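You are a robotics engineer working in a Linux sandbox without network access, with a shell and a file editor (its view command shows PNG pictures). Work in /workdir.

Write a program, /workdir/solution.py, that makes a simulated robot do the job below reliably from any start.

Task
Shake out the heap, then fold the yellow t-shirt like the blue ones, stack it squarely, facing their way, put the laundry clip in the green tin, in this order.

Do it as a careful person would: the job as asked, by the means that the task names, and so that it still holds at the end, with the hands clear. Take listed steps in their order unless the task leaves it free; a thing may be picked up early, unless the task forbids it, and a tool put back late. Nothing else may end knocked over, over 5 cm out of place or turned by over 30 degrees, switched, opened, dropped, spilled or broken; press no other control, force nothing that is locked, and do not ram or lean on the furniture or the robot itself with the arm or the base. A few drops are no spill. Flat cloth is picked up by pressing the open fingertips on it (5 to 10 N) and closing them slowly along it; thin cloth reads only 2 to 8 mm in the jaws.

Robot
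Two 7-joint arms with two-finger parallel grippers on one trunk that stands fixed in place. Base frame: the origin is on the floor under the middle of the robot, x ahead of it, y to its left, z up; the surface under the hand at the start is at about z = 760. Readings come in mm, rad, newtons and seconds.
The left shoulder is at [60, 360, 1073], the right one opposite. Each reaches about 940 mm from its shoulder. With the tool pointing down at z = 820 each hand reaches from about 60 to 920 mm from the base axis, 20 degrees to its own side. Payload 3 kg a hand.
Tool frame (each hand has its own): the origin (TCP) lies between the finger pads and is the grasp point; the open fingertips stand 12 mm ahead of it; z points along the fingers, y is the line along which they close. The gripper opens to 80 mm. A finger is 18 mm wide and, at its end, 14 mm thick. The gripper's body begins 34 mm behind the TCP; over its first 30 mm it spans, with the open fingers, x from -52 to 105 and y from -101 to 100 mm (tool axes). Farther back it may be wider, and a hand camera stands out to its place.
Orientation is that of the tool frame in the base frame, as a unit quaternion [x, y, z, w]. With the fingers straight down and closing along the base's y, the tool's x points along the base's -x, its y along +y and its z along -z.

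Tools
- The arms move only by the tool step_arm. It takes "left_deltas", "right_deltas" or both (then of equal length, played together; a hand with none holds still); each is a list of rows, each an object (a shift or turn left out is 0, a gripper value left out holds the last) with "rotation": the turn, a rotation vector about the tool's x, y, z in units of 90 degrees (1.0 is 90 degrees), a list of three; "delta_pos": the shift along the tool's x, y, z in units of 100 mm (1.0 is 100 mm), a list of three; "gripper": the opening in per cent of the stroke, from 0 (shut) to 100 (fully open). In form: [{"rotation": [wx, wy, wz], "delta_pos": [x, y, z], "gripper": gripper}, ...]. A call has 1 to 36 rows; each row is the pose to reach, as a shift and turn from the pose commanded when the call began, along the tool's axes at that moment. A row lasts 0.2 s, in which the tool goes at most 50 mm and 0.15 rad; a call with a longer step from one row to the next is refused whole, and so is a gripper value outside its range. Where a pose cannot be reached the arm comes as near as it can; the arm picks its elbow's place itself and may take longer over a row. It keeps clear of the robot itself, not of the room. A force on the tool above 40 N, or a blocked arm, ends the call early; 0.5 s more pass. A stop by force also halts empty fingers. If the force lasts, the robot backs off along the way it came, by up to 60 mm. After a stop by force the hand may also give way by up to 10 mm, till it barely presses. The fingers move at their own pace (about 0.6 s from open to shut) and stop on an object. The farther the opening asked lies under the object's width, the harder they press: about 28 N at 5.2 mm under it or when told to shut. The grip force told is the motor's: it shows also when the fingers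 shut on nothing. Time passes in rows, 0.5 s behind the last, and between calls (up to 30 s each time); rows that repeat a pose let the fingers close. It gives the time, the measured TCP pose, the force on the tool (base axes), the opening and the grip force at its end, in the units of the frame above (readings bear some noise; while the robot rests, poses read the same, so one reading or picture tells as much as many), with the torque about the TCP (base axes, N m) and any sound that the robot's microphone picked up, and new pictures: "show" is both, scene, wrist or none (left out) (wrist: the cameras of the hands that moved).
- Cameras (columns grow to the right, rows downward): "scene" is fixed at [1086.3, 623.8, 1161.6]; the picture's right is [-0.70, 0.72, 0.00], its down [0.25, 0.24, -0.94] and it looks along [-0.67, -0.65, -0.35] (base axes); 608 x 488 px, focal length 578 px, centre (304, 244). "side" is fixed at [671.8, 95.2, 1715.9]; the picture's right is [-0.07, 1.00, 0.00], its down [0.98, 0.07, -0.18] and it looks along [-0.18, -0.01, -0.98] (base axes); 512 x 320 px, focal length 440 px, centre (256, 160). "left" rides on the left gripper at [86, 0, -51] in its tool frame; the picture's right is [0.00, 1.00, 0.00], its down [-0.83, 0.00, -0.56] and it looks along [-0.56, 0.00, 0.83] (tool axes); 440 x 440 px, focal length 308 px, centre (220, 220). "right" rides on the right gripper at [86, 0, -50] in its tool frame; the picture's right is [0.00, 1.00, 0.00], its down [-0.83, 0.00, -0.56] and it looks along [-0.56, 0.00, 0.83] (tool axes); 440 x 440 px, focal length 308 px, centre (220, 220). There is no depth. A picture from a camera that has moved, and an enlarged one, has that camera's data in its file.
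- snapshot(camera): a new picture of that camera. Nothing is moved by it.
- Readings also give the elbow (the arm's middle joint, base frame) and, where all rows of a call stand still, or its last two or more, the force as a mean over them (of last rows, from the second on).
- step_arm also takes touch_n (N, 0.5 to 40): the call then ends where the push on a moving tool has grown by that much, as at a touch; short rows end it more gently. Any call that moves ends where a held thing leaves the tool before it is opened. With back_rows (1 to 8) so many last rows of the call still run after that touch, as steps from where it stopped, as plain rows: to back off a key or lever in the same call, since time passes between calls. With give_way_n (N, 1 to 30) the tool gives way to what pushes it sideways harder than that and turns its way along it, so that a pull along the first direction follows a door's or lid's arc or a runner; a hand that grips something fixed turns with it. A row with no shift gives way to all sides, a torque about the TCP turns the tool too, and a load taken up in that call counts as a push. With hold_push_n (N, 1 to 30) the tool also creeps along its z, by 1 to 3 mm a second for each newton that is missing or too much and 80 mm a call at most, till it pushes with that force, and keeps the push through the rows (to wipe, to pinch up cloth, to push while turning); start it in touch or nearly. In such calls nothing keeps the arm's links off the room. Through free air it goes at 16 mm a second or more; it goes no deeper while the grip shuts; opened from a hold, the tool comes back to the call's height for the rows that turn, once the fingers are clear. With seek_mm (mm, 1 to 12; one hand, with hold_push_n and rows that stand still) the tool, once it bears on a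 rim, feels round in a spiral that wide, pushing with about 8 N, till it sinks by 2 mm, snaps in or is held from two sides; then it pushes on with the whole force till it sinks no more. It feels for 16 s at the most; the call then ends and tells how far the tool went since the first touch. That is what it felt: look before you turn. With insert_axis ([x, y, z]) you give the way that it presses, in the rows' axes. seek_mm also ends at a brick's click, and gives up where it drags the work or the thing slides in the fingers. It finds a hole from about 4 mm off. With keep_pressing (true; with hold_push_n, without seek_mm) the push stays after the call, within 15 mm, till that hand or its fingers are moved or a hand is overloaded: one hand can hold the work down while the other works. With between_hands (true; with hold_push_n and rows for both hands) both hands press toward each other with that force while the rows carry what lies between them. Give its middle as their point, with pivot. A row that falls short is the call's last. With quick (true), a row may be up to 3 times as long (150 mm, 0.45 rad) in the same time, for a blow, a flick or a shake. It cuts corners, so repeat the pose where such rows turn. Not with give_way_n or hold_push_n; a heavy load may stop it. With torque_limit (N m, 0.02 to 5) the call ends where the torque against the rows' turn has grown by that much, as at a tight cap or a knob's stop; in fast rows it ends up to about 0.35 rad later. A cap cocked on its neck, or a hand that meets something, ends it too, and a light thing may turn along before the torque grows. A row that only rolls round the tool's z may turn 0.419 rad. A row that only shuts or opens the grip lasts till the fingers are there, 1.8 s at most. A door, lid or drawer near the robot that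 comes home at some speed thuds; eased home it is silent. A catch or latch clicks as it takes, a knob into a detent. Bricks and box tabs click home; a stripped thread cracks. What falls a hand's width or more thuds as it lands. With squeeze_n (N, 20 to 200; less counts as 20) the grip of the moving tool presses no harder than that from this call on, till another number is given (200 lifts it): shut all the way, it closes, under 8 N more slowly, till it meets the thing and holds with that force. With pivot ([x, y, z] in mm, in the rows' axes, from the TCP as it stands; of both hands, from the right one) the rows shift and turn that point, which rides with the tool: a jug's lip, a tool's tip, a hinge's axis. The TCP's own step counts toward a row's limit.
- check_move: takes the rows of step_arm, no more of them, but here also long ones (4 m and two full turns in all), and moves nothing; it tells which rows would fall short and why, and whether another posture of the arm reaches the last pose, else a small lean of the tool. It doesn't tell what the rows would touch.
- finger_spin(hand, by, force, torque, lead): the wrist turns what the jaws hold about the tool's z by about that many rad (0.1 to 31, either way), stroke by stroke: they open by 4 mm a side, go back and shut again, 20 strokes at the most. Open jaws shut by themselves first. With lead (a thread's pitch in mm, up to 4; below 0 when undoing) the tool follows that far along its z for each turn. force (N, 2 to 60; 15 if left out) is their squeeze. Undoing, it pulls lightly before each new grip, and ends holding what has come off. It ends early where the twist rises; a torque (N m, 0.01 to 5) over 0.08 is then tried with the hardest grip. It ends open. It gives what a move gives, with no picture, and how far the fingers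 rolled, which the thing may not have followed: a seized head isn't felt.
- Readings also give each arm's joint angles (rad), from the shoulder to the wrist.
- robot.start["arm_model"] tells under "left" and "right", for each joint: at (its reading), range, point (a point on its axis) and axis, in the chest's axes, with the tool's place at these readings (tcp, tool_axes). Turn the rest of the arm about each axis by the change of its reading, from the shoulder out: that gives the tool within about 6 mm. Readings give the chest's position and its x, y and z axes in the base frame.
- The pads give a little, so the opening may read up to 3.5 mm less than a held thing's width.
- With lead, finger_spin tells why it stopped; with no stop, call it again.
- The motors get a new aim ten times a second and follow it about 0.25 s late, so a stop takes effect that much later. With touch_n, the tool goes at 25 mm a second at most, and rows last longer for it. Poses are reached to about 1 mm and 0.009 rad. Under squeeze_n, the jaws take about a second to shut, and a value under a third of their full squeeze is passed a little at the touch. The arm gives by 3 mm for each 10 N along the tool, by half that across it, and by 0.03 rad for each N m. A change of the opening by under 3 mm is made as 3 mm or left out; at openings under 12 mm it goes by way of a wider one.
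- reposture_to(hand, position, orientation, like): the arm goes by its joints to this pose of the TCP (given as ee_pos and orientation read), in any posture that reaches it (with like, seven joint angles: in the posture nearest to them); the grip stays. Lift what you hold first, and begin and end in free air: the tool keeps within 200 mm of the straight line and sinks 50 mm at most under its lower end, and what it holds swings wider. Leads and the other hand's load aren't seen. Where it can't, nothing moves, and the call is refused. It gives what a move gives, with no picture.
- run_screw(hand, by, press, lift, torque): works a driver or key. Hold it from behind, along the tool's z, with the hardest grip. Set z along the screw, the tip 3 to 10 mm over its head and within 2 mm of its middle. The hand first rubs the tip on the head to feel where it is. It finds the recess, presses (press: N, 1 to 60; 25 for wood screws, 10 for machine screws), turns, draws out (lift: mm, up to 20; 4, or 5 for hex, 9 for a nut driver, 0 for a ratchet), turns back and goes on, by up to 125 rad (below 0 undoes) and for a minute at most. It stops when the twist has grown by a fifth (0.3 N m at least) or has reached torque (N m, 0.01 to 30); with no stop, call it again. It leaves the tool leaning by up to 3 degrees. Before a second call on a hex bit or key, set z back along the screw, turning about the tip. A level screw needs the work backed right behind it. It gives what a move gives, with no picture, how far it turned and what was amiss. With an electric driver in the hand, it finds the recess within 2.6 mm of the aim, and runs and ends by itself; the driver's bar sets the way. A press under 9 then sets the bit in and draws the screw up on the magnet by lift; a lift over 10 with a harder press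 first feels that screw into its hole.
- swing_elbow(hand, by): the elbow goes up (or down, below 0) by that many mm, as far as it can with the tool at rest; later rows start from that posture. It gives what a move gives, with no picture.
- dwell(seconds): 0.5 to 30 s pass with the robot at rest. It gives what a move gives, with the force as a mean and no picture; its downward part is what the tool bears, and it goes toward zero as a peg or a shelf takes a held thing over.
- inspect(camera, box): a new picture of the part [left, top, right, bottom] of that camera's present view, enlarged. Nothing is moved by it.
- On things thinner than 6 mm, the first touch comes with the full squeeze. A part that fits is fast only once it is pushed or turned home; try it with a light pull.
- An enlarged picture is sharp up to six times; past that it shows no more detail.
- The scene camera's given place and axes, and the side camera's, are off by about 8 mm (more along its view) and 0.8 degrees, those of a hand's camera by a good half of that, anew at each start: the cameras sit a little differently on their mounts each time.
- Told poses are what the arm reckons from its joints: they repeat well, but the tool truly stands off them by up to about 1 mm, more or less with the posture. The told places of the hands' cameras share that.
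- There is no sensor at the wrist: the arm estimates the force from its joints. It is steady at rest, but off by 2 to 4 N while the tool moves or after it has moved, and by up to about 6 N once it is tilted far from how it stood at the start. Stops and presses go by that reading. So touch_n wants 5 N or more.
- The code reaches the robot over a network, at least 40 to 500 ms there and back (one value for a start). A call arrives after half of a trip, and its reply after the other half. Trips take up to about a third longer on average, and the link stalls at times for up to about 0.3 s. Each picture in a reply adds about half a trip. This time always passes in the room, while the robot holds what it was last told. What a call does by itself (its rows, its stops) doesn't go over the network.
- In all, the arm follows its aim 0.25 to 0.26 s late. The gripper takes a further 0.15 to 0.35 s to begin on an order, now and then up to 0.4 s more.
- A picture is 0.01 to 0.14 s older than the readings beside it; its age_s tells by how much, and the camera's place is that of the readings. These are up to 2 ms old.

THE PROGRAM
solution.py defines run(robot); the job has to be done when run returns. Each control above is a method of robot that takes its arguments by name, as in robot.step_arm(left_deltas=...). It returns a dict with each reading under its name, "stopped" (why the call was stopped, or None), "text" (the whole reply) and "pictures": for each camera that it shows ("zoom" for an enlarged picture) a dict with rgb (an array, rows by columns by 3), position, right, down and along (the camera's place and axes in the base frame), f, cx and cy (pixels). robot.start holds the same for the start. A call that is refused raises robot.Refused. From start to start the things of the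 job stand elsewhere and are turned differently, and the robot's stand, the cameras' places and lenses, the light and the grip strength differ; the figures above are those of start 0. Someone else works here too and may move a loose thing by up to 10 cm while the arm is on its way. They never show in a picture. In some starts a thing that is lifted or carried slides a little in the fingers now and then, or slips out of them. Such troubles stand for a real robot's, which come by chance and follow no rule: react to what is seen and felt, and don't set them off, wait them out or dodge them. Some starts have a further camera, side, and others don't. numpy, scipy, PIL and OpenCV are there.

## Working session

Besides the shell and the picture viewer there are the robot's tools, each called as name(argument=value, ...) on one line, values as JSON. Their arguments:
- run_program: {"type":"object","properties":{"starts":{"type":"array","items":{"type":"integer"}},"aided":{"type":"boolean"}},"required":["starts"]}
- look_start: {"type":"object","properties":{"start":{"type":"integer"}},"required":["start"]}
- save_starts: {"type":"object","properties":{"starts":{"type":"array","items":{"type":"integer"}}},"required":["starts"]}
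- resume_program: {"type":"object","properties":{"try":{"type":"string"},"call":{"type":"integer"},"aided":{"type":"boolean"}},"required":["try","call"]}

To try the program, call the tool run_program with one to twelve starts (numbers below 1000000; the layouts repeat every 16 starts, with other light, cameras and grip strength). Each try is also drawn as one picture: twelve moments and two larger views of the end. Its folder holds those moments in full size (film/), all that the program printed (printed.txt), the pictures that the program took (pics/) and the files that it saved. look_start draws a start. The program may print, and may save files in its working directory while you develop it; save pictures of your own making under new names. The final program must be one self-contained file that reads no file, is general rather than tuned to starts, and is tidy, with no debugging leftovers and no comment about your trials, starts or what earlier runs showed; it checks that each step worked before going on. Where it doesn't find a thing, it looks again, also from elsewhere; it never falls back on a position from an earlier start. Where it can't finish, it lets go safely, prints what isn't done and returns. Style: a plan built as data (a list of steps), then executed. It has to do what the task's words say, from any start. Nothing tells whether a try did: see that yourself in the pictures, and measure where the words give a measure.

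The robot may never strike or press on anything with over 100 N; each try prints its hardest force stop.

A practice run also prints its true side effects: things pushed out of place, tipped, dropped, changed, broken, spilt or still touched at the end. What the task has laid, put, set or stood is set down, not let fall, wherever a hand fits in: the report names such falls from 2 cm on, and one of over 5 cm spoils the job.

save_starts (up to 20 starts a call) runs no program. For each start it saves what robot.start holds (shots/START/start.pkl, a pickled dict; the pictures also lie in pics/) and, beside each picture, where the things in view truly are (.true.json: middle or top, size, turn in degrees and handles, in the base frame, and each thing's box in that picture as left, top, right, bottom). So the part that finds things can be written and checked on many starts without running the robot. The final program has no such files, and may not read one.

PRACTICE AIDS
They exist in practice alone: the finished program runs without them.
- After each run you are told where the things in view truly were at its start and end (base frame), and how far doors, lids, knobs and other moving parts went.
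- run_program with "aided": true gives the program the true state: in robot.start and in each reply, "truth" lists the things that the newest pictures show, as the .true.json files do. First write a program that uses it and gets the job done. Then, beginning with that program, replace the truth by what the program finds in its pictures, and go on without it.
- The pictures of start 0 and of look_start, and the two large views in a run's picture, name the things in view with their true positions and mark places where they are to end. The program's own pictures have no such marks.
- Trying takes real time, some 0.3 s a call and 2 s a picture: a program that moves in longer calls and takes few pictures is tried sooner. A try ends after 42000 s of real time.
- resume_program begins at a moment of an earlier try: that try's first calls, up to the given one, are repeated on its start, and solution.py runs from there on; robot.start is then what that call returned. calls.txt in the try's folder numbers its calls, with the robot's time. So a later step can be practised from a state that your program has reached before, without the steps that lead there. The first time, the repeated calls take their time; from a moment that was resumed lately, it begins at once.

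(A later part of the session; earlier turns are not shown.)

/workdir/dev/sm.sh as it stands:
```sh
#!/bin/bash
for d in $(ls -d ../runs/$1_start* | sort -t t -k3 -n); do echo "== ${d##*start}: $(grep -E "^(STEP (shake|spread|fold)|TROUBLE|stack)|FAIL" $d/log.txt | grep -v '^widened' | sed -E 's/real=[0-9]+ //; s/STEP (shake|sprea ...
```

```bash
cd /workdir && wc -l solution.py dev/f*.py && cat dev/x5.py
```

```text
  1235 solution.py
   245 dev/f1.py
   230 dev/f1_023.py
   230 dev/f1_024.py
   291 dev/f2.py
   293 dev/f2_024.py
   628 dev/f3.py
   450 dev/f3_017.py
   534 dev/f3_022.py
   559 dev/f3_023.py
   591 dev/f3_024.py
    46 dev/fake.py
    85 dev/fake2.py
    38 dev/fdbg.py
  5455 total

INJ={10287:('shake_and_trail',1,'left'),7804:('shake_and_trail',2,'right'),11161:('spread',1,'left'),11496:('spread',1,'right'),9495:('fold_across',2,'right'),9111:('fold_across',1,'left'),7731:('fold_onto_pile',2,'left'),11405:('bad',0,''),11052:('spread',1,'both')}
_ch=Job.check_hold; CNT={}
def check_hold(self):
    f=sys._getframe(1)
    while f.f_code.co_name in('shake',): f=f.f_back
    n=f.f_code.co_name; CNT[n]=CNT.get(n,0)+1; inj=INJ.get(self.k)
    if inj and inj[:2]==(n,CNT[n]):
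        H=[inj[2]]
        if inj[2]=='both':
            self.arms.go(pair([690,self.lane,1100],250),PAUSE,PAUSE); H=HANDS
        note('TROUBLE injected'); self.arms.go({h:to(grip=30) for h in H},PAUSE,PAUSE,PAUSE); self.arms.go({h:to(grip=0) for h in H})
    _ch(self)
Job.check_hold=check_hold
_cs=Job.check_stack
def check_stack(self):
    _cs(self); CNT['cs']=CNT.get('cs',0)+1
    if self.k==11405 and CNT['cs']==1: raise Trouble('injected')
Job.check_stack=check_stack
class Enough(BaseException): pass
_pl=Arms.play
def play_capped(self,*a,**k):
    if self.now['time']>560: raise Enough()
    if not TAG[0]:
        f=sys._getframe(1)
        while f.f_code.co_name in('go','fly','release','take_pictures'): f=f.f_back
        TAG[0]='.'+f.f_code.co_name
    return _pl(self,*a,**k)
Arms.play=play_capped
_run=run
def run(robot):
    try: _run(robot)
    except Enough: print('cut short')
```

run_program(starts=[36,26,17,19,22,25,27,28,29,30,31,32], aided=true)

```text
start 36: the program ran to its end; ended at 343 s after 128 calls; force stops 0; side effects: none; picture: runs/025_start36/film.png
truly, at the start (base frame, mm): yellow t-shirt middle [703.0, 147.0, 793.0], its own corners (two of the hem, then the upper outer ends) [[765.0, 147.0, 762.0], [710.0, 140.0, 761.0], [671.0, 241.0, 761.0], [746.0, 75.0, 761.0]], the middle of its top edge [614.0, 167.0, 762.0], 20% lying open; laundry clip middle [599.0, 377.0, 768.0], turned 18.0 degrees; tee tin top [625.0, 527.0, 764.0], turned -99.0 degrees; green tin middle [625.0, 527.0, 775.0], turned -99.0 degrees; shallow wicker basket middle [681.0, -227.0, 790.0], turned -90.0 degrees; cup of rice middle [940.0, 20.0, 786.0], turned 0.0 degrees; walnut middle [898.0, -109.0, 783.0], turned -150.0 degrees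; walnut middle [898.0, -151.0, 783.0], turned -30.0 degrees; nut bowl middle [910.0, -130.0, 781.0], turned 0.0 degrees; walnut middle [934.0, -130.0, 783.0], turned 90.0 degrees; folded blue t-shirt middle [822.0, 439.0, 795.0], turned -88.0 degrees
truly, at the end (base frame, mm): yellow t-shirt middle [816.0, 416.0, 817.0], its own corners (two of the hem, then the upper outer ends) [[893.0, 441.0, 807.0], [890.0, 375.0, 812.0], [857.0, 418.0, 806.0], [822.0, 402.0, 807.0]], the middle of its top edge [929.0, 406.0, 807.0], 31% lying open; laundry clip middle [625.0, 533.0, 772.0], turned -95.0 degrees; tee tin top [623.0, 530.0, 764.0], turned -99.0 degrees; green tin middle [623.0, 530.0, 775.0], turned -99.0 degrees; folded blue t-shirt middle [823.0, 417.0, 795.0], turned -89.0 degrees; shallow wicker basket middle [681.0, -227.0, 790.0], turned -90.0 degrees; flat wooden tray middle [806.0, 417.0, 764.0], turned -91.0 degrees; folded blue t-shirt middle [828.0, 410.0, 774.0], turned -91.0 degrees

start 26: the program ran to its end; ended at 273 s after 116 calls; force stops 0; side effects: none; picture: runs/025_start26/film.png
truly, at the start (base frame, mm): yellow t-shirt middle [707.0, 103.0, 793.0], its own corners (two of the hem, then the upper outer ends) [[645.0, 103.0, 762.0], [700.0, 110.0, 761.0], [739.0, 9.0, 761.0], [664.0, 175.0, 761.0]], the middle of its top edge [796.0, 83.0, 762.0], 19% lying open; laundry clip middle [642.0, 338.0, 768.0], turned -153.0 degrees; tee tin top [630.0, 487.0, 764.0], turned -84.0 degrees; shallow wicker basket middle [691.0, -242.0, 790.0], turned -85.0 degrees; green tin middle [630.0, 487.0, 775.0], turned -84.0 degrees; cup of rice middle [940.0, -30.0, 786.0], turned 0.0 degrees
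truly, at the end (base frame, mm): yellow t-shirt middle [888.0, 349.0, 819.0], its own corners (two of the hem, then the upper outer ends) [[944.0, 359.0, 807.0], [964.0, 315.0, 808.0], [939.0, 344.0, 806.0], [884.0, 336.0, 807.0]], the middle of its top edge [1011.0, 349.0, 807.0], 31% lying open; laundry clip middle [627.0, 496.0, 772.0], turned 94.0 degrees; tee tin top [630.0, 492.0, 764.0], turned -86.0 degrees; green tin middle [630.0, 492.0, 775.0], turned -86.0 degrees; shallow wicker basket middle [690.0, -245.0, 790.0], turned -85.0 degrees; folded blue t-shirt middle [900.0, 355.0, 795.0], turned -92.0 degrees; flat wooden tray middle [880.0, 353.0, 764.0], turned -93.0 degrees; folded blue t-shirt middle [900.0, 344.0, 774.0], turned -95.0 degrees
truly, parts that move: nutcracker lever turns from -7 (shut) to 100 (open) degrees: 100 at the start, 100 to 100 on the way, 100 at the end

start 17: the program ran to its end; ended at 365 s after 151 calls; force stops 0; side effects: none; picture: runs/025_start17/film.png
truly, at the start (base frame, mm): yellow t-shirt middle [707.0, 103.0, 793.0], its own corners (two of the hem, then the upper outer ends) [[645.0, 103.0, 762.0], [700.0, 110.0, 761.0], [739.0, 9.0, 761.0], [664.0, 175.0, 761.0]], the middle of its top edge [796.0, 83.0, 762.0], 19% lying open; laundry clip middle [634.0, 349.0, 768.0], turned 124.0 degrees; tee tin top [623.0, 522.0, 764.0], turned -101.0 degrees; shallow wicker basket middle [684.0, -263.0, 790.0], turned -92.0 degrees; cup of rice middle [940.0, -30.0, 786.0], turned 0.0 degrees; green tin middle [623.0, 522.0, 775.0], turned -101.0 degrees; walnut middle [898.0, -159.0, 783.0], turned -150.0 degrees; walnut middle [898.0, -201.0, 783.0], turned -30.0 degrees; nut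 bowl middle [910.0, -180.0, 781.0], turned 0.0 degrees
truly, at the end (base frame, mm): yellow t-shirt middle [829.0, 376.0, 819.0], its own corners (two of the hem, then the upper outer ends) [[887.0, 388.0, 817.0], [912.0, 346.0, 810.0], [881.0, 411.0, 819.0], [845.0, 375.0, 807.0]], the middle of its top edge [952.0, 389.0, 807.0], 30% lying open; laundry clip middle [620.0, 530.0, 772.0], turned 76.0 degrees; tee tin top [620.0, 527.0, 764.0], turned -100.0 degrees; green tin middle [620.0, 527.0, 775.0], turned -100.0 degrees; shallow wicker basket middle [684.0, -263.0, 790.0], turned -92.0 degrees; folded blue t-shirt middle [843.0, 375.0, 795.0], turned -85.0 degrees; flat wooden tray middle [822.0, 371.0, 764.0], turned -87.0 degrees; folded blue t-shirt middle [847.0, 371.0, 774.0], turned -88.0 degrees
truly, parts that move: nutcracker lever turns from -7 (shut) to 100 (open) degrees: 100 at the start, 100 to 100 on the way, 100 at the end

start 19: the program ran to its end; ended at 417 s after 169 calls; force stops 0; side effects: none; picture: runs/025_start19/film.png
truly, at the start (base frame, mm): yellow t-shirt middle [703.0, 97.0, 793.0], its own corners (two of the hem, then the upper outer ends) [[765.0, 97.0, 762.0], [710.0, 90.0, 761.0], [671.0, 191.0, 761.0], [746.0, 25.0, 761.0]], the middle of its top edge [614.0, 117.0, 762.0], 20% lying open; laundry clip middle [633.0, 417.0, 768.0], turned -175.0 degrees; tee tin top [644.0, 549.0, 764.0], turned -97.0 degrees; green tin middle [644.0, 549.0, 775.0], turned -97.0 degrees
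truly, at the end (base frame, mm): yellow t-shirt middle [889.0, 357.0, 816.0], its own corners (two of the hem, then the upper outer ends) [[948.0, 373.0, 808.0], [962.0, 305.0, 812.0], [933.0, 369.0, 814.0], [897.0, 336.0, 807.0]], the middle of its top edge [1012.0, 339.0, 804.0], 33% lying open; laundry clip middle [643.0, 555.0, 772.0], turned 86.0 degrees; tee tin top [642.0, 552.0, 764.0], turned -96.0 degrees; green tin middle [642.0, 552.0, 775.0], turned -96.0 degrees; shallow wicker basket middle [683.0, -275.0, 790.0], turned -92.0 degrees; folded blue t-shirt middle [895.0, 361.0, 795.0], turned -96.0 degrees; flat wooden tray middle [879.0, 364.0, 764.0], turned -98.0 degrees; folded blue t-shirt middle [899.0, 348.0, 774.0], turned -98.0 degrees
truly, parts that move: nutcracker lever turns from -7 (shut) to 100 (open) degrees: 100 at the start, 100 to 100 on the way, 100 at the end

start 22: the program ran to its end; ended at 562 s after 215 calls; force stops 0; side effects: tee tray was pushed out of place; tee tin was pushed out of place; tee basket is still touched; child tee is still touched; picture: runs/025_start22/film.png
truly, at the start (base frame, mm): yellow t-shirt middle [707.0, -97.0, 793.0], its own corners (two of the hem, then the upper outer ends) [[645.0, -97.0, 762.0], [700.0, -90.0, 761.0], [739.0, -191.0, 761.0], [664.0, -25.0, 761.0]], the middle of its top edge [796.0, -117.0, 762.0], 19% lying open; laundry clip middle [628.0, 133.0, 768.0], turned 81.0 degrees; tee tin top [626.0, 349.0, 764.0], turned -83.0 degrees; green tin middle [626.0, 349.0, 775.0], turned -83.0 degrees; cup of rice middle [940.0, -230.0, 786.0], turned 0.0 degrees
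truly, at the end (base frame, mm): yellow t-shirt middle [730.0, -67.0, 772.0], its own corners (two of the hem, then the upper outer ends) [[828.0, -246.0, 779.0], [622.0, -255.0, 766.0], [565.0, 89.0, 761.0], [691.0, -10.0, 769.0]], the middle of its top edge [802.0, 68.0, 796.0], 54% lying open; laundry clip middle [634.0, 658.0, 768.0], turned 180.0 degrees; folded blue t-shirt middle [848.0, 262.0, 774.0], turned -77.0 degrees; folded blue t-shirt middle [844.0, 262.0, 795.0], turned -75.0 degrees; flat wooden tray middle [829.0, 258.0, 764.0], turned -75.0 degrees; shallow wicker basket middle [693.0, -485.0, 790.0], turned -90.0 degrees; cup of rice middle [940.0, -230.0, 786.0], turned 0.0 degrees; nut bowl middle [910.0, -380.0, 781.0], turned 0.0 degrees; orange half middle [1115.0, 156.0, 788.0], turned 3.0 degrees; orange half middle [1112.0, 225.0, 788.0], turned 3.0 degrees; fruit plate middle [1134.0, 191.0, 771.0], turned 3.0 degrees; juice glass middle [1192.0, -20.0, 814.0], turned -90.0 degrees; citrus press middle [1193.0, -20.0, 871.0], turned -90.0 degrees
cut short

start 25: the program ran to its end; ended at 419 s after 151 calls; force stops 0; side effects: none; picture: runs/025_start25/film.png
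truly, at the start (base frame, mm): yellow t-shirt middle [703.0, -103.0, 793.0], its own corners (two of the hem, then the upper outer ends) [[765.0, -103.0, 762.0], [710.0, -110.0, 761.0], [671.0, -9.0, 761.0], [746.0, -175.0, 761.0]], the middle of its top edge [614.0, -83.0, 762.0], 20% lying open; laundry clip middle [600.0, 187.0, 768.0], turned -81.0 degrees; tee tin top [621.0, 321.0, 764.0], turned -96.0 degrees; green tin middle [621.0, 321.0, 775.0], turned -96.0 degrees; folded blue t-shirt middle [826.0, 220.0, 795.0], turned -92.0 degrees; folded blue t-shirt middle [836.0, 209.0, 774.0], turned -95.0 degrees; flat wooden tray middle [833.0, 216.0, 764.0], turned -94.0 degrees
truly, at the end (base frame, mm): yellow t-shirt middle [817.0, 231.0, 819.0], its own corners (two of the hem, then the upper outer ends) [[880.0, 251.0, 807.0], [866.0, 167.0, 819.0], [864.0, 227.0, 807.0], [825.0, 229.0, 806.0]], the middle of its top edge [932.0, 228.0, 807.0], 31% lying open; laundry clip middle [617.0, 328.0, 772.0], turned -91.0 degrees; tee tin top [617.0, 325.0, 764.0], turned -95.0 degrees; green tin middle [617.0, 325.0, 775.0], turned -95.0 degrees; folded blue t-shirt middle [827.0, 235.0, 795.0], turned -89.0 degrees; flat wooden tray middle [812.0, 234.0, 764.0], turned -90.0 degrees; folded blue t-shirt middle [832.0, 228.0, 774.0], turned -91.0 degrees; shallow wicker basket middle [694.0, -465.0, 790.0], turned -87.0 degrees
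truly, parts that move: wire bail turns from 0 (shut) to 115 (open) degrees: 0 at the start, 0 to 0 on the way, 0 at the end

start 27: the program ran to its end; ended at 562 s after 211 calls; force stops 0; side effects: none; picture: runs/025_start27/film.png
truly, at the start (base frame, mm): yellow t-shirt middle [703.0, -3.0, 793.0], its own corners (two of the hem, then the upper outer ends) [[765.0, -3.0, 762.0], [710.0, -10.0, 761.0], [671.0, 91.0, 761.0], [746.0, -75.0, 761.0]], the middle of its top edge [614.0, 17.0, 762.0], 20% lying open; laundry clip middle [649.0, 250.0, 768.0], turned -60.0 degrees; tee tin top [636.0, 411.0, 764.0], turned -86.0 degrees; green tin middle [636.0, 411.0, 775.0], turned -86.0 degrees; folded blue t-shirt middle [834.0, 318.0, 795.0], turned -84.0 degrees; folded blue t-shirt middle [848.0, 315.0, 774.0], turned -87.0 degrees; flat wooden tray middle [841.0, 316.0, 764.0], turned -86.0 degrees
truly, at the end (base frame, mm): yellow t-shirt middle [844.0, 295.0, 818.0], its own corners (two of the hem, then the upper outer ends) [[907.0, 323.0, 807.0], [921.0, 260.0, 812.0], [870.0, 293.0, 814.0], [858.0, 287.0, 808.0]], the middle of its top edge [961.0, 298.0, 807.0], 31% lying open; laundry clip middle [641.0, 569.0, 768.0], turned -11.0 degrees; tee tin top [637.0, 415.0, 764.0], turned -87.0 degrees; green tin middle [637.0, 415.0, 775.0], turned -87.0 degrees; shallow wicker basket middle [700.0, -382.0, 790.0], turned -90.0 degrees
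truly, parts that move: nutcracker lever turns from -7 (shut) to 100 (open) degrees: 100 at the start, 100 to 100 on the way, 100 at the end
cut short

start 28: the program ran to its end; ended at 562 s after 223 calls; force stops 0; side effects: none; picture: runs/025_start28/film.png
truly, at the start (base frame, mm): yellow t-shirt middle [707.0, 3.0, 793.0], its own corners (two of the hem, then the upper outer ends) [[645.0, 3.0, 762.0], [700.0, 10.0, 761.0], [739.0, -91.0, 761.0], [664.0, 75.0, 761.0]], the middle of its top edge [796.0, -17.0, 762.0], 19% lying open; laundry clip middle [620.0, 243.0, 768.0], turned 95.0 degrees; tee tin top [629.0, 415.0, 764.0], turned -94.0 degrees; green tin middle [629.0, 415.0, 775.0], turned -94.0 degrees
truly, at the end (base frame, mm): yellow t-shirt middle [853.0, 245.0, 818.0], its own corners (two of the hem, then the upper outer ends) [[907.0, 269.0, 808.0], [904.0, 226.0, 820.0], [904.0, 237.0, 811.0], [856.0, 225.0, 807.0]], the middle of its top edge [980.0, 251.0, 803.0], 34% lying open; laundry clip middle [624.0, 420.0, 772.0], turned 85.0 degrees; tee tin top [626.0, 418.0, 764.0], turned -94.0 degrees; green tin middle [626.0, 418.0, 775.0], turned -94.0 degrees; flat wooden tray middle [838.0, 252.0, 764.0], turned -88.0 degrees; folded blue t-shirt middle [858.0, 253.0, 795.0], turned -87.0 degrees; folded blue t-shirt middle [860.0, 248.0, 774.0], turned -90.0 degrees; shallow wicker basket middle [688.0, -389.0, 790.0], turned -88.0 degrees
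truly, parts that move: nutcracker lever turns from -7 (shut) to 100 (open) degrees: 100 at the start, 100 to 100 on the way, 100 at the end
cut short

start 29: the program ran to its end; ended at 564 s after 222 calls; force stops 0; side effects: tee tray was pushed out of place; tee pile is still touched; picture: runs/025_start29/film.png
truly, at the start (base frame, mm): yellow t-shirt middle [703.0, 97.0, 793.0], its own corners (two of the hem, then the upper outer ends) [[765.0, 97.0, 762.0], [710.0, 90.0, 761.0], [671.0, 191.0, 761.0], [746.0, 25.0, 761.0]], the middle of its top edge [614.0, 117.0, 762.0], 20% lying open; laundry clip middle [641.0, 361.0, 768.0], turned 75.0 degrees; tee tin top [619.0, 523.0, 764.0], turned -82.0 degrees; green tin middle [619.0, 523.0, 775.0], turned -82.0 degrees
truly, at the end (base frame, mm): yellow t-shirt middle [837.0, 276.0, 817.0], its own corners (two of the hem, then the upper outer ends) [[896.0, 298.0, 808.0], [923.0, 236.0, 809.0], [885.0, 264.0, 807.0], [840.0, 252.0, 807.0]], the middle of its top edge [956.0, 275.0, 808.0], 32% lying open; laundry clip middle [642.0, 697.0, 768.0], turned -180.0 degrees; tee tin top [614.0, 565.0, 764.0], turned -82.0 degrees; flat wooden tray middle [822.0, 272.0, 764.0], turned -92.0 degrees; folded blue t-shirt middle [844.0, 268.0, 774.0], turned -92.0 degrees; folded blue t-shirt middle [841.0, 275.0, 795.0], turned -89.0 degrees; green tin middle [614.0, 565.0, 775.0], turned -82.0 degrees; shallow wicker basket middle [683.0, -270.0, 790.0], turned -92.0 degrees; cup of rice middle [940.0, -30.0, 786.0], turned 0.0 degrees; orange half middle [1114.0, 385.0, 788.0], turned -13.0 degrees; fruit plate middle [1142.0, 415.0, 771.0], turned -13.0 degrees; orange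 half middle [1130.0, 453.0, 788.0], turned -13.0 degrees
truly, parts that move: nutcracker lever turns from -7 (shut) to 100 (open) degrees: 100 at the start, 100 to 100 on the way, 100 at the end
cut short

start 30: the program ran to its end; ended at 468 s after 194 calls; force stops 0; side effects: none; picture: runs/025_start30/film.png
truly, at the start (base frame, mm): yellow t-shirt middle [703.0, -3.0, 793.0], its own corners (two of the hem, then the upper outer ends) [[765.0, -3.0, 762.0], [710.0, -10.0, 761.0], [671.0, 91.0, 761.0], [746.0, -75.0, 761.0]], the middle of its top edge [614.0, 17.0, 762.0], 20% lying open; laundry clip middle [624.0, 270.0, 768.0], turned 92.0 degrees; tee tin top [619.0, 437.0, 764.0], turned -88.0 degrees; green tin middle [619.0, 437.0, 775.0], turned -88.0 degrees; folded blue t-shirt middle [835.0, 322.0, 795.0], turned -84.0 degrees; shallow wicker basket middle [694.0, -363.0, 790.0], turned -86.0 degrees; folded blue t-shirt middle [849.0, 319.0, 774.0], turned -87.0 degrees; flat wooden tray middle [842.0, 320.0, 764.0], turned -85.0 degrees; cup of rice middle [940.0, -130.0, 786.0], turned 0.0 degrees
truly, at the end (base frame, mm): yellow t-shirt middle [846.0, 294.0, 817.0], its own corners (two of the hem, then the upper outer ends) [[910.0, 316.0, 807.0], [912.0, 274.0, 814.0], [884.0, 307.0, 807.0], [856.0, 284.0, 808.0]], the middle of its top edge [973.0, 298.0, 808.0], 33% lying open; laundry clip middle [619.0, 443.0, 772.0], turned 95.0 degrees; tee tin top [621.0, 441.0, 764.0], turned -88.0 degrees; green tin middle [621.0, 441.0, 775.0], turned -88.0 degrees; folded blue t-shirt middle [854.0, 300.0, 795.0], turned -85.0 degrees; flat wooden tray middle [834.0, 300.0, 764.0], turned -87.0 degrees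; shallow wicker basket middle [694.0, -363.0, 790.0], turned -86.0 degrees; folded blue t-shirt middle [859.0, 295.0, 774.0], turned -88.0 degrees
truly, parts that move: nutcracker lever turns from -7 (shut) to 100 (open) degrees: 100 at the start, 100 to 100 on the way, 100 at the end

start 31: the program ran to its end; ended at 403 s after 150 calls; force stops 0; side effects: none; picture: runs/025_start31/film.png
truly, at the start (base frame, mm): yellow t-shirt middle [707.0, -97.0, 793.0], its own corners (two of the hem, then the upper outer ends) [[645.0, -97.0, 762.0], [700.0, -90.0, 761.0], [739.0, -191.0, 761.0], [664.0, -25.0, 761.0]], the middle of its top edge [796.0, -117.0, 762.0], 19% lying open; laundry clip middle [600.0, 171.0, 768.0], turned -88.0 degrees; tee tin top [671.0, 296.0, 764.0], turned -100.0 degrees; green tin middle [671.0, 296.0, 775.0], turned -100.0 degrees; cup of rice middle [940.0, -230.0, 786.0], turned 0.0 degrees; shallow wicker basket middle [682.0, -474.0, 790.0], turned -92.0 degrees
truly, at the end (base frame, mm): yellow t-shirt middle [873.0, 178.0, 818.0], its own corners (two of the hem, then the upper outer ends) [[928.0, 207.0, 807.0], [949.0, 165.0, 810.0], [922.0, 196.0, 811.0], [877.0, 164.0, 807.0]], the middle of its top edge [994.0, 203.0, 807.0], 31% lying open; laundry clip middle [670.0, 306.0, 772.0], turned -101.0 degrees; tee tin top [665.0, 300.0, 764.0], turned -101.0 degrees; green tin middle [665.0, 300.0, 775.0], turned -101.0 degrees; folded blue t-shirt middle [885.0, 182.0, 795.0], turned -79.0 degrees; flat wooden tray middle [864.0, 179.0, 764.0], turned -82.0 degrees; folded blue t-shirt middle [889.0, 182.0, 774.0], turned -82.0 degrees; shallow wicker basket middle [682.0, -474.0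, 790.0], turned -92.0 degrees; amber glass dish middle [1045.0, 475.0, 782.0], turned 0.0 degrees
truly, parts that move: wire bail turns from 0 (shut) to 115 (open) degrees: 0 at the start, 0 to 0 on the way, 0 at the end

start 32: the program ran to its end; ended at 275 s after 123 calls; force stops 0; side effects: none; picture: runs/025_start32/film.png
truly, at the start (base frame, mm): yellow t-shirt middle [707.0, -97.0, 793.0], its own corners (two of the hem, then the upper outer ends) [[645.0, -97.0, 762.0], [700.0, -90.0, 761.0], [739.0, -191.0, 761.0], [664.0, -25.0, 761.0]], the middle of its top edge [796.0, -117.0, 762.0], 19% lying open; laundry clip middle [623.0, 158.0, 768.0], turned 70.0 degrees; tee tin top [616.0, 305.0, 764.0], turned -84.0 degrees; green tin middle [616.0, 305.0, 775.0], turned -84.0 degrees; folded blue t-shirt middle [866.0, 181.0, 795.0], turned -75.0 degrees; cup of rice middle [940.0, -230.0, 786.0], turned 0.0 degrees; shallow wicker basket middle [695.0, -467.0, 790.0], turned -93.0 degrees; folded blue t-shirt middle [880.0, 182.0, 774.0], turned -78.0 degrees; flat wooden tray middle [874.0, 179.0, 764.0], turned -76.0 degrees; walnut middle [898.0, -359.0, 783.0], turned -150.0 degrees; walnut middle [898.0, -401.0, 783.0], turned -30.0 degrees; nut bowl middle [910.0, -380.0, 781.0], turned 0.0 degrees
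truly, at the end (base frame, mm): yellow t-shirt middle [877.0, 209.0, 818.0], its own corners (two of the hem, then the upper outer ends) [[940.0, 234.0, 807.0], [958.0, 198.0, 813.0], [919.0, 213.0, 807.0], [886.0, 192.0, 807.0]], the middle of its top edge [993.0, 236.0, 807.0], 30% lying open; laundry clip middle [623.0, 309.0, 772.0], turned 93.0 degrees; tee tin top [623.0, 308.0, 764.0], turned -84.0 degrees; green tin middle [623.0, 308.0, 775.0], turned -84.0 degrees; folded blue t-shirt middle [881.0, 214.0, 795.0], turned -76.0 degrees; flat wooden tray middle [862.0, 208.0, 764.0], turned -78.0 degrees; folded blue t-shirt middle [886.0, 213.0, 774.0], turned -79.0 degrees; shallow wicker basket middle [695.0, -467.0, 790.0], turned -93.0 degrees
truly, parts that move: wire bail turns from 0 (shut) to 115 (open) degrees: 0 at the start, 0 to 0 on the way, 0 at the end
```

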